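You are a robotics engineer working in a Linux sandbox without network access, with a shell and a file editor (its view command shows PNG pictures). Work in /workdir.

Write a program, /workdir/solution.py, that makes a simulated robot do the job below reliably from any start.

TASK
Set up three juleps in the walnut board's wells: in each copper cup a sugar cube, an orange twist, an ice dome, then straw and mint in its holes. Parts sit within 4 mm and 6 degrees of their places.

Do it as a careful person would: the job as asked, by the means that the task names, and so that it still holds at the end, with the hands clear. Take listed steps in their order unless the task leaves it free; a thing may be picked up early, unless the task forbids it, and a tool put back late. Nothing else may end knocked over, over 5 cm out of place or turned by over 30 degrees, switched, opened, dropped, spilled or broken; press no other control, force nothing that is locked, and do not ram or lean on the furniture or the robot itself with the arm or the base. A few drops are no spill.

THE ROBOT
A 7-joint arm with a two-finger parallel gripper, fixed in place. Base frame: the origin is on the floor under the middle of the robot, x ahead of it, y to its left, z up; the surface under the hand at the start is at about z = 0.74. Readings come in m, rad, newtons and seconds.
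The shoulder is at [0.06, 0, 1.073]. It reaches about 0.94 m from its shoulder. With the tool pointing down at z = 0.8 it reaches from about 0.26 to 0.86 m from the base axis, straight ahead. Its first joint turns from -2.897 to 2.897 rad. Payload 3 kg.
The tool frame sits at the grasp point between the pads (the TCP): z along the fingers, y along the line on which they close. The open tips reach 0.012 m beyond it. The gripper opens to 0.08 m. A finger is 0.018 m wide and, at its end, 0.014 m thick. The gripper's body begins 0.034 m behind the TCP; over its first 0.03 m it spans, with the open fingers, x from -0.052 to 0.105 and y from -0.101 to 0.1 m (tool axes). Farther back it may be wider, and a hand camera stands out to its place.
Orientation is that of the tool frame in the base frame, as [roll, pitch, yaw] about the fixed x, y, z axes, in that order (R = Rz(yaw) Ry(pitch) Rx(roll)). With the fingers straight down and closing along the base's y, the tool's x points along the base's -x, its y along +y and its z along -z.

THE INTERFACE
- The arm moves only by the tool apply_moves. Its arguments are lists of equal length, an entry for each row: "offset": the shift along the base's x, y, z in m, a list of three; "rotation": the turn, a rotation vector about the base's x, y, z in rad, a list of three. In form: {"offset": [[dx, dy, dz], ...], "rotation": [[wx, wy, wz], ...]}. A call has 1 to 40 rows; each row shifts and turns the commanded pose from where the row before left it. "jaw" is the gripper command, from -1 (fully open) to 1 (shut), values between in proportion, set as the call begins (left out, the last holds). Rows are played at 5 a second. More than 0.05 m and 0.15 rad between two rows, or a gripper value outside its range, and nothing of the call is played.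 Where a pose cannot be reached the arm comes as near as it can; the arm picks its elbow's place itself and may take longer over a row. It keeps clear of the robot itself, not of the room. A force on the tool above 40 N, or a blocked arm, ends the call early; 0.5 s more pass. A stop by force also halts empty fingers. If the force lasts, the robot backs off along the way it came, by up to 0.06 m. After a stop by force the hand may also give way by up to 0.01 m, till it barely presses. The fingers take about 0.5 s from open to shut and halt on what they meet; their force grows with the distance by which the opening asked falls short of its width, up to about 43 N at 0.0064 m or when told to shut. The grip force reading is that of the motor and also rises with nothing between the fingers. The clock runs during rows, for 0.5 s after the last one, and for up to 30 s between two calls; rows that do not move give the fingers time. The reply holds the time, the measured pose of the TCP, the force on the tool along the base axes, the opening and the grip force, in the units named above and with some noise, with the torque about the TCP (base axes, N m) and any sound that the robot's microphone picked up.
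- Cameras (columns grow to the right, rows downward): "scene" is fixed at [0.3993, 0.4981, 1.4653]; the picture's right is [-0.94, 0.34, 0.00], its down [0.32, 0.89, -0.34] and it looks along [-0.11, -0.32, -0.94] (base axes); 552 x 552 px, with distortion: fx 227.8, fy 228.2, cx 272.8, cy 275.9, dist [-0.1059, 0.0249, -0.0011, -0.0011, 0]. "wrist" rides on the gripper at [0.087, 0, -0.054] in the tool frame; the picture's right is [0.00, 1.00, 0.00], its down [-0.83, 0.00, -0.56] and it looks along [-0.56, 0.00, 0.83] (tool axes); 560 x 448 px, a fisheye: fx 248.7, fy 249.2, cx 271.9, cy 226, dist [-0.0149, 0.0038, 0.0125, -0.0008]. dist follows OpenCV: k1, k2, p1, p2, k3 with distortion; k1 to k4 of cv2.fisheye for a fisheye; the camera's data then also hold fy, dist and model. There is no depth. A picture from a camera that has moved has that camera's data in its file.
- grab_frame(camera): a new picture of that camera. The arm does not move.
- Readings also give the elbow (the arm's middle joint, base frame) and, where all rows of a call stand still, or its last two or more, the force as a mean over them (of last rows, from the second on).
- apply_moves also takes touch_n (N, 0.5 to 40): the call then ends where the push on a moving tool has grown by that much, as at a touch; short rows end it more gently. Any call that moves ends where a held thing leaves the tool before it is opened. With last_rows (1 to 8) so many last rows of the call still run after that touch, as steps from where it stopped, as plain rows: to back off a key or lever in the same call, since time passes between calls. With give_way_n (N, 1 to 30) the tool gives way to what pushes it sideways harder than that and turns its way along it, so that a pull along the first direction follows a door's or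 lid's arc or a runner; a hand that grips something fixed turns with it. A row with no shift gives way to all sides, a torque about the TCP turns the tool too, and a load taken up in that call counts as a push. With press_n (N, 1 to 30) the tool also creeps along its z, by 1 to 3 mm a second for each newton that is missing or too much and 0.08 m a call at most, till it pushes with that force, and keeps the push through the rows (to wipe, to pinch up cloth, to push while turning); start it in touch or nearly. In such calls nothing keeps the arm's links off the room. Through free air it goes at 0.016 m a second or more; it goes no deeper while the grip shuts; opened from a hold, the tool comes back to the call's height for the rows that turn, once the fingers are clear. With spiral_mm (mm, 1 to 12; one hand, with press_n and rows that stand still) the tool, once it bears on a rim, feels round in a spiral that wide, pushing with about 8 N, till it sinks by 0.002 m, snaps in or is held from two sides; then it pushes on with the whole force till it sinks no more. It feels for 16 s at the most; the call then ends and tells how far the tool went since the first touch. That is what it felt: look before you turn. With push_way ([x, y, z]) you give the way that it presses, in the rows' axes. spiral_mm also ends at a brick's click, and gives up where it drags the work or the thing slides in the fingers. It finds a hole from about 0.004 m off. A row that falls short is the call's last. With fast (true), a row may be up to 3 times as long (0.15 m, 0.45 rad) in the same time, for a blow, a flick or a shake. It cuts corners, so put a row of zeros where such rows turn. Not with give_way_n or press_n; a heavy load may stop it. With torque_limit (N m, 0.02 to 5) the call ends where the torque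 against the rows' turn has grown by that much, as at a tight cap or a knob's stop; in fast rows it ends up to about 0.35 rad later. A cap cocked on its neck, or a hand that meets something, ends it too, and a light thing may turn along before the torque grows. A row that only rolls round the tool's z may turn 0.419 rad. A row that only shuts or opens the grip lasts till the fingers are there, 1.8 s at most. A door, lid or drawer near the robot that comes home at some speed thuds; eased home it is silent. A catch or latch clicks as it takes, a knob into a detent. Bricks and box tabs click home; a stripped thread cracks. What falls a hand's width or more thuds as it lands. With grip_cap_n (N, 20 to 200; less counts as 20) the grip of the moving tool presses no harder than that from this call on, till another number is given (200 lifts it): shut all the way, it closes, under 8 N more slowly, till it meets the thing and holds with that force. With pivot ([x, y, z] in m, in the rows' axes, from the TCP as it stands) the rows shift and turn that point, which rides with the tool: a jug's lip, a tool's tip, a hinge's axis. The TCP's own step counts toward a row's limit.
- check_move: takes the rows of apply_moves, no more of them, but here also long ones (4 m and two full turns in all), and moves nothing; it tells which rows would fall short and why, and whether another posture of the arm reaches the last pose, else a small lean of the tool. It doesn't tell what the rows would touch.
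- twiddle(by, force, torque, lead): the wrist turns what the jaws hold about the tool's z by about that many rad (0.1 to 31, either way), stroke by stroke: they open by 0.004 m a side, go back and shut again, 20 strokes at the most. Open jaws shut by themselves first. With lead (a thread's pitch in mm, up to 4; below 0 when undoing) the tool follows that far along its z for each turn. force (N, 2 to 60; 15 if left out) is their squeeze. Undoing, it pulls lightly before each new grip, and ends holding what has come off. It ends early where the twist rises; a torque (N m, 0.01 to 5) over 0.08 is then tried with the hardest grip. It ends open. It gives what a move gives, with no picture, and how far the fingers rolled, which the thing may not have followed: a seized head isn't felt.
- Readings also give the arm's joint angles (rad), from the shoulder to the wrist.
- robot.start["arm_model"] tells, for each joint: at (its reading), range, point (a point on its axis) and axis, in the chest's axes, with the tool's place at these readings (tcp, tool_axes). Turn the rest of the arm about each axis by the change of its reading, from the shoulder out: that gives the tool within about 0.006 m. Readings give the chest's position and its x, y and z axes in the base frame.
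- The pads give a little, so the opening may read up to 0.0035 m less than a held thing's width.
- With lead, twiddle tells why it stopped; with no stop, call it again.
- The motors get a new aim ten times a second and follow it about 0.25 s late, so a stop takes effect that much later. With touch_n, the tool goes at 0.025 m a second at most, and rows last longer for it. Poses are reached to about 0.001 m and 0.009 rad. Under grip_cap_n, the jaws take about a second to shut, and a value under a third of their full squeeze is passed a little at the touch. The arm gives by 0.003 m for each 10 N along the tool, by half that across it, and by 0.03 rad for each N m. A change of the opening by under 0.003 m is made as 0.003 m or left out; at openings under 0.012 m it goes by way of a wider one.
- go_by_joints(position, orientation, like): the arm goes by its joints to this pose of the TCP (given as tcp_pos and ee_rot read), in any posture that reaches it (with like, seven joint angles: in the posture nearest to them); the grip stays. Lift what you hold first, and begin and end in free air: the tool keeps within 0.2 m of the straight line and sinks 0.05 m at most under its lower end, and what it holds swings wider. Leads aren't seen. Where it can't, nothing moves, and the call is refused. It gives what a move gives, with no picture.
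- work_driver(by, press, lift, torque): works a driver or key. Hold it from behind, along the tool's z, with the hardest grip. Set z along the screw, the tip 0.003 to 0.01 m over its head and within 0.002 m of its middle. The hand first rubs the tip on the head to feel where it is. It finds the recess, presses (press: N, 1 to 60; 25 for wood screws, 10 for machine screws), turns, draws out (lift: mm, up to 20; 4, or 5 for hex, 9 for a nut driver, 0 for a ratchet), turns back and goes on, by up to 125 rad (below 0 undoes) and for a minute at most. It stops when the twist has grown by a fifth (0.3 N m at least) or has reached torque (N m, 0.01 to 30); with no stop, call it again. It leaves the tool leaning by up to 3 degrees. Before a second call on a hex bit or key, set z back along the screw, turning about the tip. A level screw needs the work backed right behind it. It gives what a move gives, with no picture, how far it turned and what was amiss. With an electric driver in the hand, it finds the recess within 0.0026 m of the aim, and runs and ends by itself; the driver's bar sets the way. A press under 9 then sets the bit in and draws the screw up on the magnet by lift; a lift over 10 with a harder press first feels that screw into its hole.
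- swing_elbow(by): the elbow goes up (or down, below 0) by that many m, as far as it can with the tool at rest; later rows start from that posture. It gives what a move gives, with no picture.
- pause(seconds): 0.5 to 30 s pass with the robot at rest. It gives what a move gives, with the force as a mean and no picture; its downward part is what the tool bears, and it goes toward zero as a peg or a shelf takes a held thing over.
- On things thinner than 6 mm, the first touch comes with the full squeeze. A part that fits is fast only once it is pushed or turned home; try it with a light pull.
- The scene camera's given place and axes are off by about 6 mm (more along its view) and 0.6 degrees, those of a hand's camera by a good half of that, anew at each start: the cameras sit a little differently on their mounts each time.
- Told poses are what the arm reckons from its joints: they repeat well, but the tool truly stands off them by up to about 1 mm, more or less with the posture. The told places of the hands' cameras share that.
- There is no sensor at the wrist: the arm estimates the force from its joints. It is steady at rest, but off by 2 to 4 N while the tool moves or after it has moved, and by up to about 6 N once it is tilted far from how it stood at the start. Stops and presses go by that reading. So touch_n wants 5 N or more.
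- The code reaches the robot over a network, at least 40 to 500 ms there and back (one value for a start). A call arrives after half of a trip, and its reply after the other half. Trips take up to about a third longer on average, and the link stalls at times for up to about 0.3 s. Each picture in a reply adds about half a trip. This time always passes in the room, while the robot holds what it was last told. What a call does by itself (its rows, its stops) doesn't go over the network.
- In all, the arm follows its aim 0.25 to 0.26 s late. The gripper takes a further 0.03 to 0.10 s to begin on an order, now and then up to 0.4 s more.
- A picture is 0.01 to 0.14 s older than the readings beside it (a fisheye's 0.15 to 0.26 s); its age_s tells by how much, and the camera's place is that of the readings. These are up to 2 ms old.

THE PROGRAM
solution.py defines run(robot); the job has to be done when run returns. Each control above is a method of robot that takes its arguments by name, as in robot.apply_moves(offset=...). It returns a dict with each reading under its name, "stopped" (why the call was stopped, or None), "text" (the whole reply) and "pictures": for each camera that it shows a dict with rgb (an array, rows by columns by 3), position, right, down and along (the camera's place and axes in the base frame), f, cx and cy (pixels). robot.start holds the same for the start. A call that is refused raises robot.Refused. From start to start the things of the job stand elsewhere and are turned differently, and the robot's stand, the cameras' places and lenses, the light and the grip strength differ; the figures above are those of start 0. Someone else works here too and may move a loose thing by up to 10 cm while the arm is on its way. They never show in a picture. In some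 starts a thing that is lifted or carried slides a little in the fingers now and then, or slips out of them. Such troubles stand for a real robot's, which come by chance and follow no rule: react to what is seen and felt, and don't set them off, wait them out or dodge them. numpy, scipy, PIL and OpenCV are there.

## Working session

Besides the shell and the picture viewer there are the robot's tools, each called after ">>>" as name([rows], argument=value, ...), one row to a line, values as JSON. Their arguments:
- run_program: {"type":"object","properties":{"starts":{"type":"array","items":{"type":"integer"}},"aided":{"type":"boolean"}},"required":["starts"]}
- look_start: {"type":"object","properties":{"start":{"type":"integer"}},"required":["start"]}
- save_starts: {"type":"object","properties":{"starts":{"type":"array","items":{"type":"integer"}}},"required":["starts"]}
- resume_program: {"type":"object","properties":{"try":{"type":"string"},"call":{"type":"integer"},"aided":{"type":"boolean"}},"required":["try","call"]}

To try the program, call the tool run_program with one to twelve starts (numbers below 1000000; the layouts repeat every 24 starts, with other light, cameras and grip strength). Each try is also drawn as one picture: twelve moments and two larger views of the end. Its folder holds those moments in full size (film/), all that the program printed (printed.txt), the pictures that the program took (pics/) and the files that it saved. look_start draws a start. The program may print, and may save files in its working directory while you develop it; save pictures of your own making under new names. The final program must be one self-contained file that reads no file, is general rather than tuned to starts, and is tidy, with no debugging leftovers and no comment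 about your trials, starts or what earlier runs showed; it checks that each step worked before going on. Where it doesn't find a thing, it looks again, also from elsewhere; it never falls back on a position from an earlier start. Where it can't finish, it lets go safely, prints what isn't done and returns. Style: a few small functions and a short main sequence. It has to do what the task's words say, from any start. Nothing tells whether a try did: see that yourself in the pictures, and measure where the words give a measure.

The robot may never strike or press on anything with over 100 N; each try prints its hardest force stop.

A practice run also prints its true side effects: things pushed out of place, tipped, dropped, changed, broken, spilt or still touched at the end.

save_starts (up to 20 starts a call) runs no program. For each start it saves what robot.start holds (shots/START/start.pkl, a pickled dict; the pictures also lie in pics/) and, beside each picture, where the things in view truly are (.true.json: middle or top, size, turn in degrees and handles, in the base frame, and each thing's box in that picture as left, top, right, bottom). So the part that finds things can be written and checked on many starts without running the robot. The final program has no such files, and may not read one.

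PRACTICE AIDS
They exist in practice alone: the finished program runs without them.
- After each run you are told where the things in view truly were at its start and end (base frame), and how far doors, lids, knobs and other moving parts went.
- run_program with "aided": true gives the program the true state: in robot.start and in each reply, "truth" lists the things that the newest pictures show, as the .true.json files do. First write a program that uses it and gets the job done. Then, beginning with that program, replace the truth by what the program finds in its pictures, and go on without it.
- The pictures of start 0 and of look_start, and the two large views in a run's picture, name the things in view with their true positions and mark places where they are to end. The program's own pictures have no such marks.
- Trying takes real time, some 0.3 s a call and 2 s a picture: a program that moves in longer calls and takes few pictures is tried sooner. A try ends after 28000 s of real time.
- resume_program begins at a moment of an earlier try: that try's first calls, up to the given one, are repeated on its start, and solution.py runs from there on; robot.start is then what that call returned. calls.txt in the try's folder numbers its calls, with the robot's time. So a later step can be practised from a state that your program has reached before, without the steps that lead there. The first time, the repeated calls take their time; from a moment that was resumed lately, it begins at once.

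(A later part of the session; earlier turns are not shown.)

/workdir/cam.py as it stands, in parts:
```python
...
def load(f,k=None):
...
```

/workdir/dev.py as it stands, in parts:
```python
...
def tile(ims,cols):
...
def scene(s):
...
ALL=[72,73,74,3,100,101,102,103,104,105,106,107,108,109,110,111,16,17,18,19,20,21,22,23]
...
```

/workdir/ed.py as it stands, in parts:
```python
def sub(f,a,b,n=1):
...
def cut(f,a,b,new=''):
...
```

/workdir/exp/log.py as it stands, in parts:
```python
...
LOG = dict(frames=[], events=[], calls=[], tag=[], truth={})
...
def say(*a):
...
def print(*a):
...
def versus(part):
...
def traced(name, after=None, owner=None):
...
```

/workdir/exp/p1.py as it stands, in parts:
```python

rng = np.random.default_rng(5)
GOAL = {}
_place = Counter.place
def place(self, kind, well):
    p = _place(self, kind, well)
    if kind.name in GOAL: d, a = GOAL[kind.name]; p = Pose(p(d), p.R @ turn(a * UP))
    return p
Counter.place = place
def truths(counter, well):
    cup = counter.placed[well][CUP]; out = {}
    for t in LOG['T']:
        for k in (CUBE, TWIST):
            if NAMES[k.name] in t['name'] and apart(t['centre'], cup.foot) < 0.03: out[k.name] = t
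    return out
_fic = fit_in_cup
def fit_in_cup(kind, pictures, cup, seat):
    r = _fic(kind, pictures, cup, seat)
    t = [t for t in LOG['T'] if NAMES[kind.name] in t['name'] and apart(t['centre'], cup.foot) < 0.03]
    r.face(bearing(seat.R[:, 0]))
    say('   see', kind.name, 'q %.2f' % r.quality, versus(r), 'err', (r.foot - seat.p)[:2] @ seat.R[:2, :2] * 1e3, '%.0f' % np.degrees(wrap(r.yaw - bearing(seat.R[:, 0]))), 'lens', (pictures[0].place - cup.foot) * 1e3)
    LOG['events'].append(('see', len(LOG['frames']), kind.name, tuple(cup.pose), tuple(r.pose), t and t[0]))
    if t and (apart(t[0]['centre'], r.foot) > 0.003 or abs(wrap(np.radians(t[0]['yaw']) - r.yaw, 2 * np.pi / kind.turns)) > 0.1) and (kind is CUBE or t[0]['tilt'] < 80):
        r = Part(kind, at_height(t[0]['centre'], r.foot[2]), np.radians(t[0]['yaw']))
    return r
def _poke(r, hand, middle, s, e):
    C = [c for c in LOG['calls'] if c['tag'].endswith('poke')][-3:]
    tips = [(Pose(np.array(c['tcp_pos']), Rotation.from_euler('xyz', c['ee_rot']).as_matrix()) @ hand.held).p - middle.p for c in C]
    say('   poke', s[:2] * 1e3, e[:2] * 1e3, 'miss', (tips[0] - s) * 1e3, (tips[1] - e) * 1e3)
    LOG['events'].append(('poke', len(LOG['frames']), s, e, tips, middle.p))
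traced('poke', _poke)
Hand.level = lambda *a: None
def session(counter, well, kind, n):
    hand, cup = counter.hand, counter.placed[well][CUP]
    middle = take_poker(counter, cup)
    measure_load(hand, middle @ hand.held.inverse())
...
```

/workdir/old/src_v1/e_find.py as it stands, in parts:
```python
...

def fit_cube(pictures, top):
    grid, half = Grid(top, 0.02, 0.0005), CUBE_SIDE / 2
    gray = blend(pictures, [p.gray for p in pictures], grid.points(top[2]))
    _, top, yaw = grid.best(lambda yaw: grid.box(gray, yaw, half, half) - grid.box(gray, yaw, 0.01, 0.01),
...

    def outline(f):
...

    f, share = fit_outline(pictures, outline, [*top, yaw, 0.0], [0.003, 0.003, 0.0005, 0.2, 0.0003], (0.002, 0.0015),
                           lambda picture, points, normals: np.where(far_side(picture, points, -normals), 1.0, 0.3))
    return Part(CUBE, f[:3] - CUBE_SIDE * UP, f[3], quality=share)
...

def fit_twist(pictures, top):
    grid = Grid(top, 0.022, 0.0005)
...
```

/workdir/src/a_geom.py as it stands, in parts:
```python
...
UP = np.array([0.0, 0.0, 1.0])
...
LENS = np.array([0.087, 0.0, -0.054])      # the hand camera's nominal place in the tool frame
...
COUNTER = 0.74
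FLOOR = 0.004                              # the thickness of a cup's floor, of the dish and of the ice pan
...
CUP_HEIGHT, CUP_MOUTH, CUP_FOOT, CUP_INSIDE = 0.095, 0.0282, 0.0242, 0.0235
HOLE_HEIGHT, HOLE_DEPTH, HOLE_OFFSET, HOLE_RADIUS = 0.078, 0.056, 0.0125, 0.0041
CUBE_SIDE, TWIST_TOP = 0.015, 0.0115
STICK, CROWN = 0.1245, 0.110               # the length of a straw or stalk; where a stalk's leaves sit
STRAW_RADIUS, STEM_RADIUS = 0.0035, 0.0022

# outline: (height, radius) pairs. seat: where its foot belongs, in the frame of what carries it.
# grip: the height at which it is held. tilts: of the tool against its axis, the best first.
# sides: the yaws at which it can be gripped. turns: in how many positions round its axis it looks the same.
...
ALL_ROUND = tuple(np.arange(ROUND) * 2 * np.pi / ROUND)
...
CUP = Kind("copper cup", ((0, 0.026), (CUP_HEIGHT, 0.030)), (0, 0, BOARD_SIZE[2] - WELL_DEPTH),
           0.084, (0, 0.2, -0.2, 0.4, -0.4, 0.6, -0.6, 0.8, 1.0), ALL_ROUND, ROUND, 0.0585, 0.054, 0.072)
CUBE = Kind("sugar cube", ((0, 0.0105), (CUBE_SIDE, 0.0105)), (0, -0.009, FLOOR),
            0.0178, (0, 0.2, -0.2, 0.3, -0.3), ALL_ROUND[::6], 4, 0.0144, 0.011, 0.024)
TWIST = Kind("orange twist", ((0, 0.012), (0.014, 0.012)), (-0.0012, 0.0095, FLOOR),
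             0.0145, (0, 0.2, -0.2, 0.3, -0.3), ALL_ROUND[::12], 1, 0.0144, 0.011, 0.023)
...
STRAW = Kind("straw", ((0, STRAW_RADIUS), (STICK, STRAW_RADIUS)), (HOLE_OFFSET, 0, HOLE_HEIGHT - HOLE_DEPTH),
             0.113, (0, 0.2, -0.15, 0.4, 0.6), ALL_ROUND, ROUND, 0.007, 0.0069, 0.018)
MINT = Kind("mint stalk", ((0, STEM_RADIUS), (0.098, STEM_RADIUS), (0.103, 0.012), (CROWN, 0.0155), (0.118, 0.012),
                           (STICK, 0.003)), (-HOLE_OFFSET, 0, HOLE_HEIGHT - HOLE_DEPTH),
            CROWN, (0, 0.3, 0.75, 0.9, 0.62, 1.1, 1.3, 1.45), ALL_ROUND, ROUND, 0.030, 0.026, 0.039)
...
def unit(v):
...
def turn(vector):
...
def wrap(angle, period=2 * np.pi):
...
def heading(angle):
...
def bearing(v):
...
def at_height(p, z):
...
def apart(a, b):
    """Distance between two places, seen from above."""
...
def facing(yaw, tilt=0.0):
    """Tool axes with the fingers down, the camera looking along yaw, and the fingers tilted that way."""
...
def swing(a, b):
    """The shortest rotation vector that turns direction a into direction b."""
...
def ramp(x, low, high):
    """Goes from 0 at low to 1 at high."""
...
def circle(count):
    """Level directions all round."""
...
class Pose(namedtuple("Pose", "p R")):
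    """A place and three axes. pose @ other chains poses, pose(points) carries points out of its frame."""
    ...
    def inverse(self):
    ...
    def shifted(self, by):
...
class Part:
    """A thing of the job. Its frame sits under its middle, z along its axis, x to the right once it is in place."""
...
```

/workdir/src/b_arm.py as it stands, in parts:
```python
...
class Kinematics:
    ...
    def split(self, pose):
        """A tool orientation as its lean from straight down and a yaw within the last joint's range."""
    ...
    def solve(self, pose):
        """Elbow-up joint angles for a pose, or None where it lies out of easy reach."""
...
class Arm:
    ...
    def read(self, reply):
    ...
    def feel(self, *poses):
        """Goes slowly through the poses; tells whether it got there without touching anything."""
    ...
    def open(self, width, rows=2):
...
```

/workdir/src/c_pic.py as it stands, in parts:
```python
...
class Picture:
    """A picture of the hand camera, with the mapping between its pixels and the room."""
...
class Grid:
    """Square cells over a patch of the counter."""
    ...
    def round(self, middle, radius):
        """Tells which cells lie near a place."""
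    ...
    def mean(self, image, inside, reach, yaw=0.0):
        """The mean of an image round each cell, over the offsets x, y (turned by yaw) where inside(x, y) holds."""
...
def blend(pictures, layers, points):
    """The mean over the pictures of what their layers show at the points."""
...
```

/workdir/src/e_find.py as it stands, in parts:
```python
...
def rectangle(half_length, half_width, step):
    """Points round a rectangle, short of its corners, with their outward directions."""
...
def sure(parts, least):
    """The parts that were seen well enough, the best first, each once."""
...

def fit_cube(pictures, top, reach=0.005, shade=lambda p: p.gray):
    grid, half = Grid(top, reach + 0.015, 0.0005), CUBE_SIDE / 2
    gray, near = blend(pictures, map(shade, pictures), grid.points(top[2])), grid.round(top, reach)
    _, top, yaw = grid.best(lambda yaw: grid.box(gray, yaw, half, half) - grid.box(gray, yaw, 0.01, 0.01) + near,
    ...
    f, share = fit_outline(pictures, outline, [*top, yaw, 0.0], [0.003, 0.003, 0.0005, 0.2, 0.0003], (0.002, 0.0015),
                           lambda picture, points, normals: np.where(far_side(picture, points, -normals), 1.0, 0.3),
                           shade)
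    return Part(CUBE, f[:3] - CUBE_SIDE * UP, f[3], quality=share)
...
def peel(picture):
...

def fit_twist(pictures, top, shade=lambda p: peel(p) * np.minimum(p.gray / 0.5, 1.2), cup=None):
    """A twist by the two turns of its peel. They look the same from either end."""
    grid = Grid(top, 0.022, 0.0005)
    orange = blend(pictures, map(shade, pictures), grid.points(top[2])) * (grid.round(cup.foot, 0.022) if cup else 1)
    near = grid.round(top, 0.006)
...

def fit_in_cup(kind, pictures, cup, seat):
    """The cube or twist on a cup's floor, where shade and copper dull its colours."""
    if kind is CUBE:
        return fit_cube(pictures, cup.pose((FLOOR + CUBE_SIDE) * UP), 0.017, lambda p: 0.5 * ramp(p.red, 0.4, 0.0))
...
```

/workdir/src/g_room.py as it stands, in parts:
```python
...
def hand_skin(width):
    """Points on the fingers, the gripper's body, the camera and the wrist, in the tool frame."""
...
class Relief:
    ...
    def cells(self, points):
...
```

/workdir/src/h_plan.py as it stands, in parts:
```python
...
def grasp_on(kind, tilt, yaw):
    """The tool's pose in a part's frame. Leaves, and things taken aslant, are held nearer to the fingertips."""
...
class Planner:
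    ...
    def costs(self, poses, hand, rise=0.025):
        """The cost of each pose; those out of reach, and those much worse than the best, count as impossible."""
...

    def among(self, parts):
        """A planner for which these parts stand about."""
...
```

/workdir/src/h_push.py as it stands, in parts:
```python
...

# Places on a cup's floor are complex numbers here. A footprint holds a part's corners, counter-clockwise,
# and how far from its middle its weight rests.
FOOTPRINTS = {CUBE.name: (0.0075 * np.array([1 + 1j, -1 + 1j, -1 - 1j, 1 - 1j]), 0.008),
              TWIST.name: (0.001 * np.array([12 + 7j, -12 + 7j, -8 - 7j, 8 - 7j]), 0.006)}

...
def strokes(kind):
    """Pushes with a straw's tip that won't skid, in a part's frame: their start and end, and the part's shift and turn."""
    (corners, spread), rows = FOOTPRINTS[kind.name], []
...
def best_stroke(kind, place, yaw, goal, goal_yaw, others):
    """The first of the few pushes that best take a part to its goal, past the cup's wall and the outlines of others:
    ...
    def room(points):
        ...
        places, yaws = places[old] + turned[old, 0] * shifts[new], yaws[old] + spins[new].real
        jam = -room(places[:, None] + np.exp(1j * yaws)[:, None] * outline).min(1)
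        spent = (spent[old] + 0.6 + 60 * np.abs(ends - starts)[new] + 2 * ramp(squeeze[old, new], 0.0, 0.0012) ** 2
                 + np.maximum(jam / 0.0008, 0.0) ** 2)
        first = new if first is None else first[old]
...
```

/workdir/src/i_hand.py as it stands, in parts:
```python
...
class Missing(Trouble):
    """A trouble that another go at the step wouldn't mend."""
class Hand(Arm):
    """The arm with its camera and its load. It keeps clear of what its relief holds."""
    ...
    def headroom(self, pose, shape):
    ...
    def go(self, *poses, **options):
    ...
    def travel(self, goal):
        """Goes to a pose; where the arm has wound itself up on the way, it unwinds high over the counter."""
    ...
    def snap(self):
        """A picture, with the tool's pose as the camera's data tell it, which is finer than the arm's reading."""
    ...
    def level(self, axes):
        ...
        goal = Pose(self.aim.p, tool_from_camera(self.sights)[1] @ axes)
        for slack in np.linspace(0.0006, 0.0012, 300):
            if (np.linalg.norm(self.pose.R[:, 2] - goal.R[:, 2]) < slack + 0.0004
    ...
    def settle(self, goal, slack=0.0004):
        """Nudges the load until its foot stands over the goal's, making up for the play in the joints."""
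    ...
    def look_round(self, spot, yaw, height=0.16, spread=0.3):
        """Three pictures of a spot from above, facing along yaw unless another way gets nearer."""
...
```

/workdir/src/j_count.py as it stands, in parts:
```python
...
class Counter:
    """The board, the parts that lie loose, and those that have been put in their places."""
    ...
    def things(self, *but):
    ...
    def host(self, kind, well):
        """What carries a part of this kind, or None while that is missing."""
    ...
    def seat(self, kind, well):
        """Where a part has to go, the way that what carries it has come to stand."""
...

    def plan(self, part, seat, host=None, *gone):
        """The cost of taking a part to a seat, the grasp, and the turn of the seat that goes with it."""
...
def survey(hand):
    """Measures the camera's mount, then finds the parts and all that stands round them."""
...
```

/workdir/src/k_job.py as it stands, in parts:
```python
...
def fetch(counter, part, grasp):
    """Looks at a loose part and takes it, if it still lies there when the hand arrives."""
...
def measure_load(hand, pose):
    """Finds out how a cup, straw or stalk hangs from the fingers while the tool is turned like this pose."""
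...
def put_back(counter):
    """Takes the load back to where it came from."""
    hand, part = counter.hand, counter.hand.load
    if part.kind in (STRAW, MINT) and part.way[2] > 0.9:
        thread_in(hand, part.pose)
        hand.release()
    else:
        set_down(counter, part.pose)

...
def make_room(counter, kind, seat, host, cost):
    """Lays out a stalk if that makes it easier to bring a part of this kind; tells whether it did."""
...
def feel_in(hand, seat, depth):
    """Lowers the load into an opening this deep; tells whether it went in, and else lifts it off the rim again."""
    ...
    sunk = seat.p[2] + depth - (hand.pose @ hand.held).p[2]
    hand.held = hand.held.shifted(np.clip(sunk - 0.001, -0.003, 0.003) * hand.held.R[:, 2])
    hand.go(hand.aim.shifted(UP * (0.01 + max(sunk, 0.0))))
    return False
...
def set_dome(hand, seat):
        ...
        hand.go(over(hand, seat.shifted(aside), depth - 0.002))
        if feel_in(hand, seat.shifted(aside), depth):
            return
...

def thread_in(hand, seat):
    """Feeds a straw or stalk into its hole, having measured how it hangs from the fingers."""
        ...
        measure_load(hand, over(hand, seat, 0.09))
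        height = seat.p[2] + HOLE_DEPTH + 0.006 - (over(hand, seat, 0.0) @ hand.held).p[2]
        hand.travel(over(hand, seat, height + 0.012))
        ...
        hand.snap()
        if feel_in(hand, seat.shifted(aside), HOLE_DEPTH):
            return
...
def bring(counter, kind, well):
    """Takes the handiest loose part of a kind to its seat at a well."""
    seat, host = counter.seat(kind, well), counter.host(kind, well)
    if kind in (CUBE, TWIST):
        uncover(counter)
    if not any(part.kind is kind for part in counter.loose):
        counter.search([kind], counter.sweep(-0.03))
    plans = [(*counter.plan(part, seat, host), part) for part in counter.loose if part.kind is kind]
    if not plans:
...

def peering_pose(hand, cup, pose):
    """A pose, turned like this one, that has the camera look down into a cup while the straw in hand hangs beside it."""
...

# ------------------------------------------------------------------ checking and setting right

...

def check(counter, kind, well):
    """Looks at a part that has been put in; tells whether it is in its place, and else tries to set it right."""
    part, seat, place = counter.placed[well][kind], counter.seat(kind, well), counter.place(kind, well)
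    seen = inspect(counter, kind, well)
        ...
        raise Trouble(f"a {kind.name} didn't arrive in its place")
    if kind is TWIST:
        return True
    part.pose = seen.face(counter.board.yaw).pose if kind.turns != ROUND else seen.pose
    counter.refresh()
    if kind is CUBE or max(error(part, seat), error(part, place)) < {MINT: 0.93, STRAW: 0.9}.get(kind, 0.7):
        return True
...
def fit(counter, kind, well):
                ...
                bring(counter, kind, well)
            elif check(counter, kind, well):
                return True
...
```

```bash
cd /workdir && cat > src/f_peek.py <<'EOF'


# ------------------------------------------------------------------ looking into a cup

# Places and directions on a cup's floor are complex numbers. An edge model lists places, heights and normals.

def cube_edges():
    points, normals = rectangle(CUBE_SIDE / 2, CUBE_SIDE / 2, 0.001)
    return points @ [1, 1j, 0], np.full(len(points), CUBE_SIDE), normals @ [1, 1j, 0]


def twist_edges(roll=0.0):
    """The edges of the coiled peel that show from above, when it has rolled this far round its axis."""
    radius, pitch, band, first, last = 0.0072, 0.00925, 0.0074, -0.1, 12.1

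    def along(angle):
        return pitch * (angle - (first + last) / 2) / (2 * np.pi)

    rim, flat, across = np.arange(first, last, 0.14), np.arange(-1, 6) * np.pi - roll, np.linspace(-0.35, 0.35, 6) * band
    lines = np.r_[first, last, flat[(flat > first + 0.3) & (flat < last - 0.3)]]
    rim = rim[np.abs(np.sin(rim + roll)) > 0.55]
    angle = np.r_[rim, rim, np.repeat(lines, len(across))]
    x = along(angle) + np.r_[np.repeat([-band / 2, band / 2], len(rim)), np.tile(across, len(lines))]
    normals = np.r_[np.tile(radius * np.sin(rim + roll) + 0.5j * pitch / np.pi, 2), np.full(len(lines) * len(across), 1j)]
    above = np.arange(3)[:, None] * 2 * np.pi + (-angle - roll) % (2 * np.pi) - roll
    hidden = ((above > first) & (above < last) & (np.abs(along(above) - x) < band / 2 + 0.001)).any(0)
    shown = ~hidden | (np.sin(angle + roll) > -0.15)
    return ((x + 1j * radius * np.cos(angle + roll))[shown], radius * (1 + np.sin(angle + roll))[shown],
            (normals / np.abs(normals))[shown])


class Peek:
    """A cup's floor as one picture shows it: the edges on it with their doubled angles, and how grey it is."""

    def __init__(self, picture, floor):
        self.grid, self.lens = Grid(np.zeros(2), 0.033, 0.0003), floor.inverse()(picture.place)
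        pixels = picture.pixels(floor(self.grid.points(0.0)))
        tones = cv2.remap(np.float32(picture.rgb), pixels, None, cv2.INTER_CUBIC) @ [[1, 6, 0], [1, -6, -6], [1, 0, 6]]
        dx, dy = (ndimage.gaussian_filter(tones, (1.1, 1.1, 0), order=order) for order in ((0, 1, 0), (1, 0, 0)))
        edges = ((dx + 1j * dy) ** 2).sum(2)
        edges /= ndimage.gaussian_filter(np.abs(edges), 5) + 2 * np.median(np.abs(edges)) + 1e-6
        grey = ramp(ndimage.gaussian_filter(picture.at(picture.red, pixels), 2), 0.3, 0.05)
        self.layers = np.float32(np.dstack([edges.real, edges.imag, grey]))

    def at(self, places, heights):
        lens = complex(*self.lens[:2])
        seen = lens + (places - lens) * self.lens[2] / (self.lens[2] - heights)
        return Picture.at(self.layers, self.grid.cells(np.stack([seen.real, seen.imag], -1)))

    def score(self, model, places, yaws, grey):
        """How well an edge model fits at these places and yaws, with a weight for being greyer than what is round it."""
        points, heights, normals = model
        turned = np.exp(1j * yaws)[:, None]
        found, wanted = self.at(places[:, None] + turned * points, heights), (turned * normals) ** 2
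        inner, outer = (self.at(places[:, None] + turned * points[::4] * scale, heights[::4])[..., 2].mean(1)
                        for scale in (0.65, 1.3))
        return (np.sqrt(np.maximum(found[..., 0] * wanted.real + found[..., 1] * wanted.imag, 0.0)).mean(1)
                + grey * (inner - 0.5 * outer - 1))


def match(peeks, model, grey):
    """The best score of an edge model on a cup's floor, with its place and yaw."""
    steps, around = np.arange(-0.018, 0.0181, 0.001), np.array(list(product((-1, 0, 1), repeat=3)))
    places, yaws = (grid.ravel() for grid in np.meshgrid(steps + 1j * steps[:, None], np.arange(-7, 8) * 0.12))
    inside = np.abs(places[:, None] + np.exp(1j * yaws)[:, None] * model[0][::5]).max(1) < CUP_INSIDE + 0.002
    places, yaws = places[inside], yaws[inside]
    for step in (0.5, 0.3, 0.2, 0.12, 0.07, 0.0):
        scores = np.mean([peek.score(model, places, yaws, grey) for peek in peeks], axis=0)
        top = np.argsort(-scores)[:int(60 * step) + 1]
        places = (places[top, None] + 0.001 * step * (around @ [1, 1j, 0])).ravel()
        yaws = (yaws[top, None] + 0.1 * step * around[:, 2]).ravel()
    return scores.max(), places[0], yaws[0]


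def fit_in_cup(kind, pictures, floor):
    """The cube or twist that lies on a cup's floor."""
    model, grey = (cube_edges(), 0.5) if kind is CUBE else (twist_edges(), 0.0)
    score, place, yaw = match([Peek(picture, floor) for picture in pictures], model, grey)
    return Part(kind, floor([place.real, place.imag, 0.0]), bearing(floor.R[:, 0]) + yaw, quality=score)
EOF
python3 - <<'EOF'
from ed import *
cut('src/e_find.py','\n\ndef fit_in_cup','@@END','') if False else None
s=open('src/e_find.py').read()
s=s[:s.index('\n\ndef fit_in_cup')]
s=s.replace('''def fit_cube(pictures, top, reach=0.005, shade=lambda p: p.gray):
    grid, half = Grid(top, reach + 0.015, 0.0005), CUBE_SIDE / 2
    gray, near = blend(pictures, map(shade, pictures), grid.points(top[2])), grid.round(top, reach)''','''def fit_cube(pictures, top):
    grid, half = Grid(top, 0.02, 0.0005), CUBE_SIDE / 2
    gray, near = blend(pictures, (p.gray for p in pictures), grid.points(top[2])), grid.round(top, 0.005)''')
s=s.replace('''1.0, 0.3),
                           shade)''','''1.0, 0.3))''')
s=s.replace('''def fit_twist(pictures, top, shade=lambda p: peel(p) * np.minimum(p.gray / 0.5, 1.2), cup=None):''','def fit_twist(pictures, top):')
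s=s.replace('''blend(pictures, map(shade, pictures), grid.points(top[2])) * (grid.round(cup.foot, 0.022) if cup else 1)''','''blend(pictures, (peel(p) * np.minimum(p.gray / 0.5, 1.2) for p in pictures), grid.points(top[2]))''')
open('src/e_find.py','w').write(s)

s=open('src/h_push.py').read()
s=s.replace('STRAW_RADIUS','STEM_RADIUS').replace("a straw's tip","a stalk's tip").replace('''# Places on a cup's floor are complex numbers here. A footprint holds a part's corners, counter-clockwise,
# and how far from its middle its weight rests.''','''# A footprint holds a part's corners, counter-clockwise, and how far from its middle its weight rests.''')
s=s.replace('[12 + 7j, -12 + 7j, -8 - 7j, 8 - 7j]','[12 + 7.5j, -12 + 7.5j, -8 - 7.5j, 8 - 7.5j]')
s=s.replace('''        jam = -room(places[:, None] + np.exp(1j * yaws)[:, None] * outline).min(1)
''','''        spots = places[:, None] + np.exp(1j * yaws)[:, None] * outline
        jam, outermost = -room(spots).min(1), spots[np.arange(len(spots)), np.abs(spots).argmax(1)]
        places = places - outermost * np.maximum(1 - CUP_INSIDE / np.abs(outermost), 0.0)
''').replace('jam / 0.0008','jam / 0.0012')
open('src/h_push.py','w').write(s)

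sub('src/h_plan.py','''    def among(self, parts):''','''    def poker(self, stalk, seat):
        """The cost of the best way to take a stalk and stir round a seat with it, the grasp, and the tool's axes there."""
        best = (np.inf, None, None)
        for tilt in (0.0, 0.75, 0.62, 0.9, 1.1):
            grasps = [grasp_on(MINT, tilt, yaw) for yaw in ALL_ROUND]
            pick = self.costs([stalk.pose @ grasp for grasp in grasps], hand_skin(MINT.opening)) + tilt
            if pick.min() < best[0]:
                roaming = np.vstack([hand_skin(MINT.width) + way @ grasps[0].R for way in 0.016 * circle(4)])
                work = self.costs([seat @ grasp for grasp in grasps], roaming, 0.11)
                best = min(best, (pick.min() + work.min(), grasps[pick.argmin()], seat.R @ grasps[work.argmin()].R),
                           key=lambda option: option[0])
        return best

    def among(self, parts):''')

s=open('src/k_job.py').read()
a=s.index('def peering_pose'); b=s.index('# ------------------------------------------------------------------ checking and setting right')
s=s[:a]+'''def peering_pose(hand, floor, yaw):
    """A pose that has the camera look down into a cup, past the stalk in hand."""
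    shape, stem, options = hand.shape(), hand.held(np.outer(np.linspace(0, STICK, 20), UP)) - LENS, []
    for aside, tilt, roll in product((0, 0.8, -0.8, 1.6, -1.6), (0.1, -0.1), (0, 0.3, -0.3, 0.55, -0.55)):
        R = turn(roll * heading(yaw + aside)) @ facing(yaw + aside, tilt)
        pose = Pose(floor(0.15 * UP) - R @ LENS, R)
        pose = pose.shifted(UP * max(hand.headroom(pose, shape), 0.0))
        if unit(stem @ R.T)[:, 2].min() > -np.cos(0.22):
            options.append((pose(LENS)[2] + 0.01 * (abs(aside) + abs(roll)), pose))
    for _, pose in sorted(options, key=lambda option: option[0]):
        if hand.joints.solve(pose) is not None:
            return pose
    raise Missing("a cup can't be looked into with a stalk in hand")


def take_poker(counter, floor):
    """Takes a mint stalk; gives the tool's pose at which to work with it in a cup, or None if room had to be made."""
    plans = [(*counter.planner.among(counter.things(stalk)).poker(stalk, floor.shifted(POKE_HEIGHT * UP)), stalk)
             for stalk in counter.loose if stalk.kind is MINT]
    cost, grasp, axes, stalk = min(plans, key=lambda option: option[0], default=(np.inf, None, None, None))
    if cost > 4.5 and make_room(counter, MINT, None, None, cost):
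        return None
    if cost == np.inf:
        raise Missing("there is no stalk at hand to nudge with")
    fetch(counter, stalk, grasp)
    return Pose(floor(0.2 * UP), axes)


def next_stroke(counter, well, parts):
    """The push that the contents of a cup need most, as two places on its floor; None if they need none."""
    floor, plans = counter.floor(well), []

    def flat(pose):
        pose = floor.inverse() @ pose
        return complex(*pose.p[:2]), bearing(pose.R[:, 0])

    for part in parts:
        others = [flat(other.pose)[0] + np.exp(1j * flat(other.pose)[1]) * FOOTPRINTS[other.kind.name][0]
                  for other in parts if other is not part]
        if error(part, counter.place(part.kind, well)) > 0.55:
            plans.append(best_stroke(part.kind, *flat(part.pose), *flat(counter.place(part.kind, well)), others))
    gain, *spots = max(plans, key=lambda plan: plan[0], default=(0.0,))
    return [floor([spot.real, spot.imag, POKE_HEIGHT]) for spot in spots] if gain else None


def poke(hand, axes, middle, start, end):
    """Lowers the stalk's tip into a cup, pushes from start to end and takes it out; tells whether the way was free."""
    def tip_at(spot, height):
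        return Pose(spot + height * UP - axes @ hand.held.p, axes)

    hand.travel(tip_at((start + middle) / 2, CUP_HEIGHT + 0.012))
    hand.go(tip_at(start, 0.04), tip_at(start, 0.018))
    hand.settle(Pose(start, axes))
    free = hand.feel(hand.aim.shifted(UP * (start - (hand.pose @ hand.held).p)[2]))
    if free:
        hand.go(hand.aim.shifted(at_height(end - (hand.pose @ hand.held).p, 0.0)), stride=0.0015)
    back = hand.aim.shifted(0.002 * unit(start - end))
    hand.go(back, back.shifted(0.02 * UP), tip_at((end + middle) / 2, CUP_HEIGHT + 0.012))
    return free


def nudge(counter, well):
    """Pushes the cube and twist in a cup to their places with the tip of a mint stalk."""
    hand, floor = counter.hand, counter.floor(well)
    pose, measured = take_poker(counter, floor), False
    if pose:
        for _ in range(24):
            if not measured:
                measure_load(hand, pose)
            hand.travel(peering_pose(hand, floor, hand.joints.split(pose)[1]))
            stroke = next_stroke(counter, well, counter.contents(well, [hand.snap()]))
            if not stroke:
                break
            axes = turn(swing(pose.R @ hand.held.R[:, 2], UP)) @ pose.R
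            measured = poke(hand, axes, floor.p, *stroke)
        put_back(counter)


'''+s[b:]
s=s.replace('''    if kind in (CUBE, TWIST):
        cup = counter.host(kind, well)
        seen = fit_in_cup(kind, hand.look_round(cup.pose(0.015 * UP), counter.board.yaw + np.pi / 2, 0.14, 0.06), cup, seat)
        return seen if seen.quality > (0.7 if kind is CUBE else 0.0) else None
''','')
s=s.replace('''def check(counter, kind, well):
    """Looks at a part that has been put in; tells whether it is in its place, and else tries to set it right."""
''','''def check_contents(counter, kind, well):
    """Looks into a cup; tells whether what lies there is in its place, and else nudges it."""
    counter.hand.open(0.06)
    parts = counter.contents(well, counter.hand.look_round(counter.floor(well)(0.01 * UP), counter.board.yaw + np.pi / 2, 0.14, 0.06))
    if not any(part.kind is kind for part in parts):
        raise Missing(f"a {kind.name} doesn't show in its cup")
    if max(error(part, counter.place(part.kind, well)) for part in parts) < 0.75:
        return True
    nudge(counter, well)
    return False


def check(counter, kind, well):
    """Looks at a part that has been put in; tells whether it is in its place, and else tries to set it right."""
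''')
s=s.replace('''    if kind is TWIST:
        return True
''','').replace("if kind is CUBE or max(error","if max(error").replace("elif check(counter, kind, well):","elif (check_contents if kind in (CUBE, TWIST) else check)(counter, kind, well):")
s=s.replace('''    if part.kind in (STRAW, MINT) and part.way[2] > 0.9:
        thread_in(hand, part.pose)
''','''    if part.kind in (STRAW, MINT) and part.way[2] > 0.9:
        depth = HOLE_DEPTH if part.foot[2] > COUNTER + 0.03 else BLOCK_DEPTH
        upright = turn(swing(part.way, UP)) @ part.pose.R
        thread_in(hand, Pose(part.pose(depth / 2 * UP) - depth / 2 * UP, upright), depth)
''')
s=s.replace("def thread_in(hand, seat):","def thread_in(hand, seat, depth=HOLE_DEPTH):").replace("height = seat.p[2] + HOLE_DEPTH + 0.006","height = seat.p[2] + depth + 0.006").replace("if feel_in(hand, seat.shifted(aside), HOLE_DEPTH):","if feel_in(hand, seat.shifted(aside), depth):")
s=s.replace('''    hand.held = hand.held.shifted(np.clip(sunk - 0.001, -0.003, 0.003) * hand.held.R[:, 2])
''','''    slid = np.clip(sunk - 0.001, -0.003, 0.03 if hand.load.kind is STRAW else 0.003)
    hand.held = hand.held.shifted(slid * hand.held.R[:, 2])
''').replace("UP * (0.01 + max(sunk, 0.0))","UP * (0.01 + max(sunk - slid, 0.0))")
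open('src/k_job.py','w').write(s)
sub('src/a_geom.py','STRAW_RADIUS, STEM_RADIUS = 0.0035, 0.0022\n','''STRAW_RADIUS, STEM_RADIUS = 0.0035, 0.0022
BLOCK_DEPTH = 0.03                         # of the holes in which straws and stalks are stored
POKE_HEIGHT = 0.0028                       # of a stalk's tip over a cup's floor while it nudges
''')
sub('src/j_count.py','''    def plan(self, part, seat''','''    def floor(self, well):
        """The middle of a cup's floor, with the board's axes."""
        return Pose(at_height(self.placed[well][CUP].foot, self.place(CUBE, well).p[2]), self.board.pose.R)

    def contents(self, well, pictures):
        """The cube and twist that have been put into a cup, as far as the pictures show them there."""
        return sure([fit_in_cup(kind, pictures, self.floor(well)) for kind in (CUBE, TWIST) if kind in self.placed[well]], 0.5)

    def plan(self, part, seat''')
sub('src/i_hand.py','np.linspace(0.0006, 0.0012, 300)','np.linspace(0.0008, 0.002, 50)')
EOF
cat > t97.py <<'EOF'
from t60 import *
for s in ALL:
    d,parts=scene(s); print(s%24,[('%.0f'%(p.foot[2]*1e3),'%.2f'%p.way[2]) for p in parts if p.kind is MINT],end='; ')
EOF
python3 t97.py; grep -n "block" shots/*/pics/*.true.json | head -3;  python3 -c "
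import json,glob
for f in sorted(glob.glob('shots/*/*/*scene.true.json')+glob.glob('shots/*/*scene.true.json'))[:1]:
    for t in json.load(open(f)): print(t)
" | cut -c1-200 | head -30
```

```text
0 [('739', '0.13'), ('742', '0.11'), ('741', '0.12')]; 1 [('742', '0.12'), ('741', '0.13'), ('741', '0.12')]; 2 [('741', '0.19'), ('741', '0.13'), ('741', '0.12')]; 3 [('742', '0.11'), ('741', '0.12'), ('741', '0.12')]; 4 [('742', '0.12'), ('761', '0.33'), ('743', '0.12')]; 5 [('741', '0.12'), ('752', '0.03'), ('741', '0.12')]; 6 [('740', '0.13'), ('760', '-0.04'), ('748', '0.96')]; 7 [('741', '0.12'), ('741', '0.17'), ('741', '0.12')]; 8 [('741', '0.13'), ('742', '0.12'), ('742', '0.12')]; 9 [('741', '0.12'), ('741', '0.12'), ('738', '0.18')]; 10 [('742', '0.12'), ('742', '0.13'), ('743', '0.12')]; 11 [('749', '0.06'), ('741', '0.12'), ('751', '0.03')]; 12 [('742', '0.12'), ('742', '0.12'), ('742', '0.12')]; 13 [('741', '0.12'), ('740', '0.12'), ('744', '1.00')]; 14 [('742', '0.12'), ('741', '0.13'), ('743', '0.12')]; 15 [('741', '0.13'), ('741', '0.12'), ('741', '0.13')]; 16 [('771', '-0.14'), ('741', '0.12'), ('752', '0.02')]; 17 [('741', '0.12'), ('741', '0.12'), ('741', '0.11')]; 18 [('741', '0.12'), ('741', '0.13'), ('741', '0.13')]; 19 [('741', '0.18'), ('742', '0.11'), ('741', '0.13')]; 20 [('741', '0.12'), ('741', '0.12'), ('751', '0.04')]; 21 [('742', '0.12'), ('741', '0.12'), ('741', '0.12')]; 22 [('742', '0.12'), ('741', '0.12'), ('749', '1.00')]; 23 [('741', '0.12'), ('741', '0.12'), ('761', '-0.06')]; time_s
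things
```

```bash
cd /workdir && python3 - <<'EOF'
from ed import *
sub('src/h_plan.py','for tilt in (0.0, 0.75, 0.62, 0.9, 1.1):','for tilt in (0.75, 0.62, 0.9, 1.1):')
sub('src/k_job.py','''for stalk in counter.loose if stalk.kind is MINT]
    cost, grasp, axes''','''for stalk in counter.loose if stalk.kind is MINT and stalk.way[2] < 0.9]
    cost, grasp, axes''')
sub('src/k_job.py','if cost > 4.5 and make_room','if cost > 4.2 and make_room')
s=open('exp/log.py').read()
s+='''
def _contents(r, c, well, pictures):
    fl = c.floor(well)
    for p in r:
        pl = c.place(p.kind, well)
        say('   see', p.kind.name, 'q %.2f' % p.quality, versus(p), 'err', (p.foot - pl.p) @ pl.R[:, :2] * 1e3, '%.1f' % np.degrees(wrap(p.yaw - bearing(pl.R[:, 0]), 2 * np.pi / p.kind.turns)), 'lens', fl.inverse()(pictures[-1].place) * 1e3)
    LOG['events'].append(('see', len(LOG['frames']), len(pictures), tuple(fl), [(p.kind.name, tuple(p.pose), p.quality) for p in r], [t for t in LOG['T'] if apart(t['centre'], fl.p) < 0.03]))
traced('contents', _contents, Counter)
def _poke(r, hand, axes, middle, s, e):
    C = [c for c in LOG['calls'][-6:] if c['tag'].endswith('poke')][-3:]
    tips = [(Pose(np.array(c['tcp_pos']), Rotation.from_euler('xyz', c['ee_rot']).as_matrix()) @ hand.held).p for c in C]
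    say('   poke', r, (s - middle)[:2] * 1e3, (e - middle)[:2] * 1e3, 'miss', (tips[0] - s) * 1e3, (tips[1] - e) * 1e3)
    LOG['events'].append(('poke', len(LOG['frames']), s, e, tips, middle))
traced('poke', _poke)
traced('poker', lambda r, pl, stalk, seat: say('   poker', stalk.middle * 1e3, '%.1f' % r[0]), Planner)
traced('nudge')
'''
open('exp/log.py','w').write(s)
open('exp/p1.py','w').write('''
rng = np.random.default_rng(5)
GOAL, N = {}, [0, 0]
_place = Counter.place
def place(self, kind, well):
    p = _place(self, kind, well)
    if kind.name in GOAL: d, a = GOAL[kind.name]; p = Pose(p(d), p.R @ turn(a * UP))
    return p
Counter.place = place
_next = next_stroke
def next_stroke(counter, well, parts):
    stroke = _next(counter, well, parts); kind = TWIST if TWIST in counter.placed[well] else CUBE
    N[0] += 1; N[1] += 1
    for _ in range(5):
        if (not stroke or N[1] > 7 and GOAL) and (N[0] < 9 or GOAL):
            say('DONE after', N[1] - 1); N[1] = 1
            if GOAL: GOAL.clear()
            else: GOAL[kind.name] = ((rng.uniform([-0.01, 0, 0], [0.01, 0.016, 0]), rng.uniform(-0.6, 0.6)) if kind is CUBE else (rng.uniform([-0.004, -0.001, 0], [0.004, 0.002, 0]), rng.choice([-1, 1]) * rng.uniform(0.12, 0.25)))
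            stroke = _next(counter, well, parts)
    return stroke
Hand.level = lambda *a: None
def _run(robot):
    global rng
    hand = Hand(robot); counter = survey(hand); rng = np.random.default_rng(int(counter.far * 1e5) % 1000)
    fit(counter, CUP, 1)
    for kind in (CUBE, TWIST):
        LOG['step'] = (kind.name, 1); N[:] = 0, 0
        for _ in range(6):
            try:
                if kind not in counter.placed[1]: bring(counter, kind, 1)
                elif N[0] == 0: nudge(counter, 1)
            except Trouble as t: print(t); recover(counter, kind, 1)
        GOAL.clear()
''')
EOF
./mk.sh exp/log.py exp/p1.py; python3 -c "import solution"; cat > t98.py <<'EOF'
from t89 import *
for d in D[2:40:9]:
    fl=Pose(d['foot']+FLOOR*UP,turn(d['yaw']*UP)); t=time.time()
    for k in(CUBE,TWIST):
        p=fit_in_cup(k,[pic(d)],fl); print(k.name,fl.inverse()(p.foot)*1e3,np.degrees(p.yaw-d['yaw']),p.quality,d['has'],time.time()-t)
print(best_stroke(CUBE,0.003+0j,0.3,-0.009j,0,[]))
EOF
python3 t98.py
```

```text
sugar cube [-5.5  -5.12  0.  ] 3.265859432245695 1.1774418887357938 False 0.11878037452697754
orange twist [8.87 6.13 0.  ] 33.63262257417932 0.6367211718509275 False 0.2521514892578125
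sugar cube [ 2.58 -7.95  0.  ] 8.021409131831525 1.0916307323518495 True 0.08265495300292969
orange twist [ 2.3  12.25  0.  ] 10.886198107485638 0.6591090282513306 True 0.18857455253601074
sugar cube [ 0.2  -9.27  0.  ] -1.1459155902616476 1.1425680160307943 False 0.08098864555358887
orange twist [ 7.4  10.38  0.  ] 43.029130414324825 0.5794504895915847 False 0.1961674690246582
sugar cube [ 0.2 -9.2  0. ] -2.119943841984048 1.2467100299411535 True 0.08366084098815918
orange twist [-0.25  9.33  0.  ] -2.6929016371148715 0.8081675466597799 True 0.18951129913330078
sugar cube [ 0.4  -9.07  0.  ] 0.0 1.1474789176966518 False 0.08019185066223145
orange twist [11.75  8.    0.  ] 15.469860468532222 0.6377647076076078 False 0.18518638610839844
(np.float64(15.281709098491891), np.complex128(0.0041201536735431706+0.012171587487023804j), np.complex128(0.0069645297805025555+0.008429993633843244j))
```

>>> run_program(starts=[104,110,137,100], aided=true)

```text
start 104: the program ran to its end; ended at 580 s after 354 calls; force stops 0; side effects: none; picture: runs/049_start104/film.png
truly, at the start (base frame, m): walnut serving board middle [0.427, 0.016, 0.751], turned 169.0 degrees; copper julep cup middle [0.416, 0.203, 0.787], turned 150.0 degrees; white sugar cube middle [0.568, -0.122, 0.751], turned -92.0 degrees; orange twist middle [0.566, -0.168, 0.751], turned -98.0 degrees; crushed ice dome middle [0.669, 0.18, 0.784], turned -87.0 degrees; black paper straw middle [0.769, -0.107, 0.808], turned -80.0 degrees; mint stalk middle [0.431, -0.156, 0.749], turned -161.0 degrees; copper julep cup middle [0.524, 0.185, 0.787], turned -70.0 degrees; white sugar cube middle [0.615, -0.123, 0.751], turned -85.0 degrees; orange twist middle [0.613, -0.169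, 0.751], turned -92.0 degrees; crushed ice dome middle [0.673, 0.092, 0.784], turned -87.0 degrees; black paper straw middle [0.778, -0.156, 0.808], turned -80.0 degrees; mint stalk middle [0.767, 0.191, 0.749], turned 113.0 degrees; copper julep cup middle [0.743, 0.339, 0.787], turned 39.0 degrees; white sugar cube middle [0.662, -0.125, 0.751], turned -78.0 degrees; orange twist middle [0.66, -0.171, 0.751], turned -86.0 degrees
truly, at the end (base frame, m): walnut serving board middle [0.427, 0.016, 0.751], turned 169.0 degrees; copper julep cup middle [0.416, 0.203, 0.787], turned 150.0 degrees; orange twist middle [0.566, -0.168, 0.751], turned -98.0 degrees; crushed ice dome middle [0.669, 0.18, 0.784], turned -87.0 degrees; black paper straw middle [0.769, -0.107, 0.808], turned -80.0 degrees; mint stalk middle [0.433, -0.159, 0.749], turned -161.0 degrees; copper julep cup middle [0.426, 0.016, 0.799], turned -80.0 degrees; white sugar cube middle [0.615, -0.123, 0.751], turned -85.0 degrees; crushed ice dome middle [0.673, 0.092, 0.784], turned -87.0 degrees; black paper straw middle [0.778, -0.156, 0.808], turned -80.0 degrees; mint stalk middle [0.767, 0.191, 0.749], turned 113.0 degrees; copper julep cup middle [0.743, 0.339, 0.787], turned 39.0 degrees; white sugar cube middle [0.662, -0.125, 0.751], turned -78.0 degrees; orange twist middle [0.66, -0.171, 0.751], turned -86.0 degrees; crushed ice dome middle [0.677, 0.004, 0.784], turned -87.0 degrees; black paper straw middle [0.786, -0.206, 0.808], turned -80.0 degrees

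start 110: the program ran to its end; ended at 834 s after 500 calls; force stops 0; side effects: none; picture: runs/049_start110/film.png
truly, at the start (base frame, m): walnut serving board middle [0.34, 0.497, 0.751], turned -44.0 degrees; copper julep cup middle [0.211, 0.687, 0.787], turned 23.0 degrees; white sugar cube middle [0.519, 0.393, 0.751], turned -41.0 degrees; orange twist middle [0.554, 0.362, 0.751], turned -47.0 degrees; crushed ice dome middle [0.394, 0.709, 0.784], turned -45.0 degrees; black paper straw middle [0.651, 0.561, 0.808], turned -46.0 degrees; mint stalk middle [0.338, 0.322, 0.749], turned 71.0 degrees; copper julep cup middle [0.29, 0.739, 0.787], turned 148.0 degrees; white sugar cube middle [0.55, 0.428, 0.751], turned -34.0 degrees; orange twist middle [0.585, 0.397, 0.751], turned -41.0 degrees; crushed ice dome middle [0.456, 0.647, 0.784], turned -45.0 degrees; black paper straw middle [0.685, 0.525, 0.808], turned -46.0 degrees; mint stalk middle [0.468, 0.243, 0.749], turned -22.0 degrees; copper julep cup middle [0.353, 0.827, 0.787], turned 87.0 degrees; white sugar cube middle [0.582, 0.463, 0.751], turned -27.0 degrees; orange twist middle [0.616, 0.432, 0.751], turned -35.0 degrees
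truly, at the end (base frame, m): walnut serving board middle [0.34, 0.497, 0.751], turned -44.0 degrees; copper julep cup middle [0.136, 0.666, 0.787], turned 36.0 degrees; white sugar cube middle [0.519, 0.393, 0.751], turned -41.0 degrees; orange twist middle [0.554, 0.362, 0.751], turned -47.0 degrees; crushed ice dome middle [0.394, 0.709, 0.784], turned -45.0 degrees; black paper straw middle [0.651, 0.561, 0.808], turned -46.0 degrees; mint stalk middle [0.337, 0.324, 0.749], turned 72.0 degrees; copper julep cup middle [0.339, 0.497, 0.799], turned 104.0 degrees; white sugar cube middle [0.332, 0.489, 0.763], turned 46.0 degrees; crushed ice dome middle [0.456, 0.647, 0.784], turned -45.0 degrees; black paper straw middle [0.685, 0.525, 0.808], turned -46.0 degrees; copper julep cup middle [0.353, 0.827, 0.787], turned 87.0 degrees; white sugar cube middle [0.582, 0.463, 0.751], turned -27.0 degrees; orange twist middle [0.616, 0.432, 0.751], turned -35.0 degrees; crushed ice dome middle [0.518, 0.585, 0.784], turned -45.0 degrees; black paper straw middle [0.72, 0.489, 0.808], turned -46.0 degrees

start 137: the program ran to its end; ended at 364 s after 227 calls; force stops 0; side effects: none; picture: runs/049_start137/film.png
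truly, at the start (base frame, m): walnut serving board middle [0.56, 0.12, 0.751], turned -90.0 degrees; copper julep cup middle [0.612, 0.329, 0.787], turned -146.0 degrees; white sugar cube middle [0.484, -0.079, 0.751], turned -96.0 degrees; orange twist middle [0.479, -0.124, 0.751], turned -102.0 degrees; crushed ice dome middle [0.68, 0.223, 0.784], turned -90.0 degrees; black paper straw middle [0.776, -0.057, 0.808], turned -85.0 degrees; mint stalk middle [0.436, 0.128, 0.749], turned -136.0 degrees; copper julep cup middle [0.779, 0.131, 0.787], turned -84.0 degrees; white sugar cube middle [0.53, -0.084, 0.751], turned -89.0 degrees; orange twist middle [0.525, -0.129, 0.751], turned -96.0 degrees; crushed ice dome middle [0.68, 0.135, 0.784], turned -90.0 degrees; black paper straw middle [0.78, -0.107, 0.808], turned -85.0 degrees; mint stalk middle [0.788, 0.234, 0.749], turned 28.0 degrees; copper julep cup middle [0.717, 0.347, 0.787], turned 100.0 degrees; white sugar cube middle [0.577, -0.089, 0.751], turned -82.0 degrees; orange twist middle [0.572, -0.135, 0.751], turned -90.0 degrees
truly, at the end (base frame, m): walnut serving board middle [0.56, 0.12, 0.751], turned -90.0 degrees; copper julep cup middle [0.612, 0.329, 0.787], turned -146.0 degrees; orange twist middle [0.479, -0.124, 0.751], turned -102.0 degrees; crushed ice dome middle [0.68, 0.223, 0.784], turned -90.0 degrees; black paper straw middle [0.776, -0.057, 0.808], turned -85.0 degrees; mint stalk middle [0.437, 0.127, 0.749], turned -137.0 degrees; copper julep cup middle [0.559, 0.12, 0.799], turned -174.0 degrees; white sugar cube middle [0.53, -0.084, 0.751], turned -89.0 degrees; orange twist middle [0.525, -0.129, 0.751], turned -96.0 degrees; crushed ice dome middle [0.68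, 0.135, 0.784], turned -90.0 degrees; black paper straw middle [0.78, -0.107, 0.808], turned -85.0 degrees; mint stalk middle [0.788, 0.234, 0.749], turned 28.0 degrees; copper julep cup middle [0.717, 0.347, 0.787], turned 100.0 degrees; white sugar cube middle [0.577, -0.089, 0.751], turned -82.0 degrees; orange twist middle [0.572, -0.135, 0.751], turned -90.0 degrees; crushed ice dome middle [0.68, 0.047, 0.784], turned -90.0 degrees

start 100: the program ran to its end; ended at 1249 s after 698 calls; force stops 0; side effects: none; picture: runs/049_start100/film.png
truly, at the start (base frame, m): walnut serving board middle [0.136, 0.569, 0.751], turned -131.0 degrees; copper julep cup middle [0.076, 0.782, 0.787], turned -175.0 degrees; white sugar cube middle [0.261, 0.444, 0.751], turned -32.0 degrees; orange twist middle [0.3, 0.419, 0.751], turned -38.0 degrees; crushed ice dome middle [0.252, 0.78, 0.784], turned -45.0 degrees; black paper straw middle [0.498, 0.664, 0.808], turned -54.0 degrees; mint stalk middle [0.402, 0.443, 0.749], turned 150.0 degrees; copper julep cup middle [-0.044, 0.709, 0.787], turned -87.0 degrees; white sugar cube middle [0.287, 0.483, 0.751], turned -25.0 degrees; orange twist middle [0.325, 0.459, 0.751], turned -32.0 degrees; crushed ice dome middle [0.315, 0.718, 0.784], turned -45.0 degrees; black paper straw middle [0.528, 0.623, 0.808], turned -54.0 degrees; mint stalk middle [0.468, 0.583, 0.78], turned -175.0 degrees; copper julep cup middle [0.187, 0.844, 0.787], turned 48.0 degrees; white sugar cube middle [0.312, 0.523, 0.751], turned -18.0 degrees; orange twist middle [0.351, 0.498, 0.751], turned -26.0 degrees
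truly, at the end (base frame, m): walnut serving board middle [0.136, 0.569, 0.751], turned -131.0 degrees; copper julep cup middle [0.137, 0.569, 0.799], turned 54.0 degrees; orange twist middle [0.3, 0.419, 0.751], turned -38.0 degrees; crushed ice dome middle [0.252, 0.78, 0.784], turned -45.0 degrees; black paper straw middle [0.498, 0.664, 0.808], turned -54.0 degrees; mint stalk middle [0.403, 0.444, 0.749], turned 150.0 degrees; copper julep cup middle [-0.044, 0.709, 0.787], turned -87.0 degrees; white sugar cube middle [0.287, 0.483, 0.751], turned -25.0 degrees; crushed ice dome middle [0.315, 0.718, 0.784], turned -45.0 degrees; black paper straw middle [0.528, 0.623, 0.808], turned -54.0 degrees; mint stalk middle [0.468, 0.583, 0.78], turned -175.0 degrees; copper julep cup middle [0.187, 0.844, 0.787], turned 48.0 degrees; white sugar cube middle [0.312, 0.523, 0.751], turned -18.0 degrees; orange twist middle [0.351, 0.498, 0.751], turned -26.0 degrees; crushed ice dome middle [0.377, 0.655, 0.784], turned -45.0 degrees; black paper straw middle [0.558, 0.583, 0.808], turned -54.0 degrees
```

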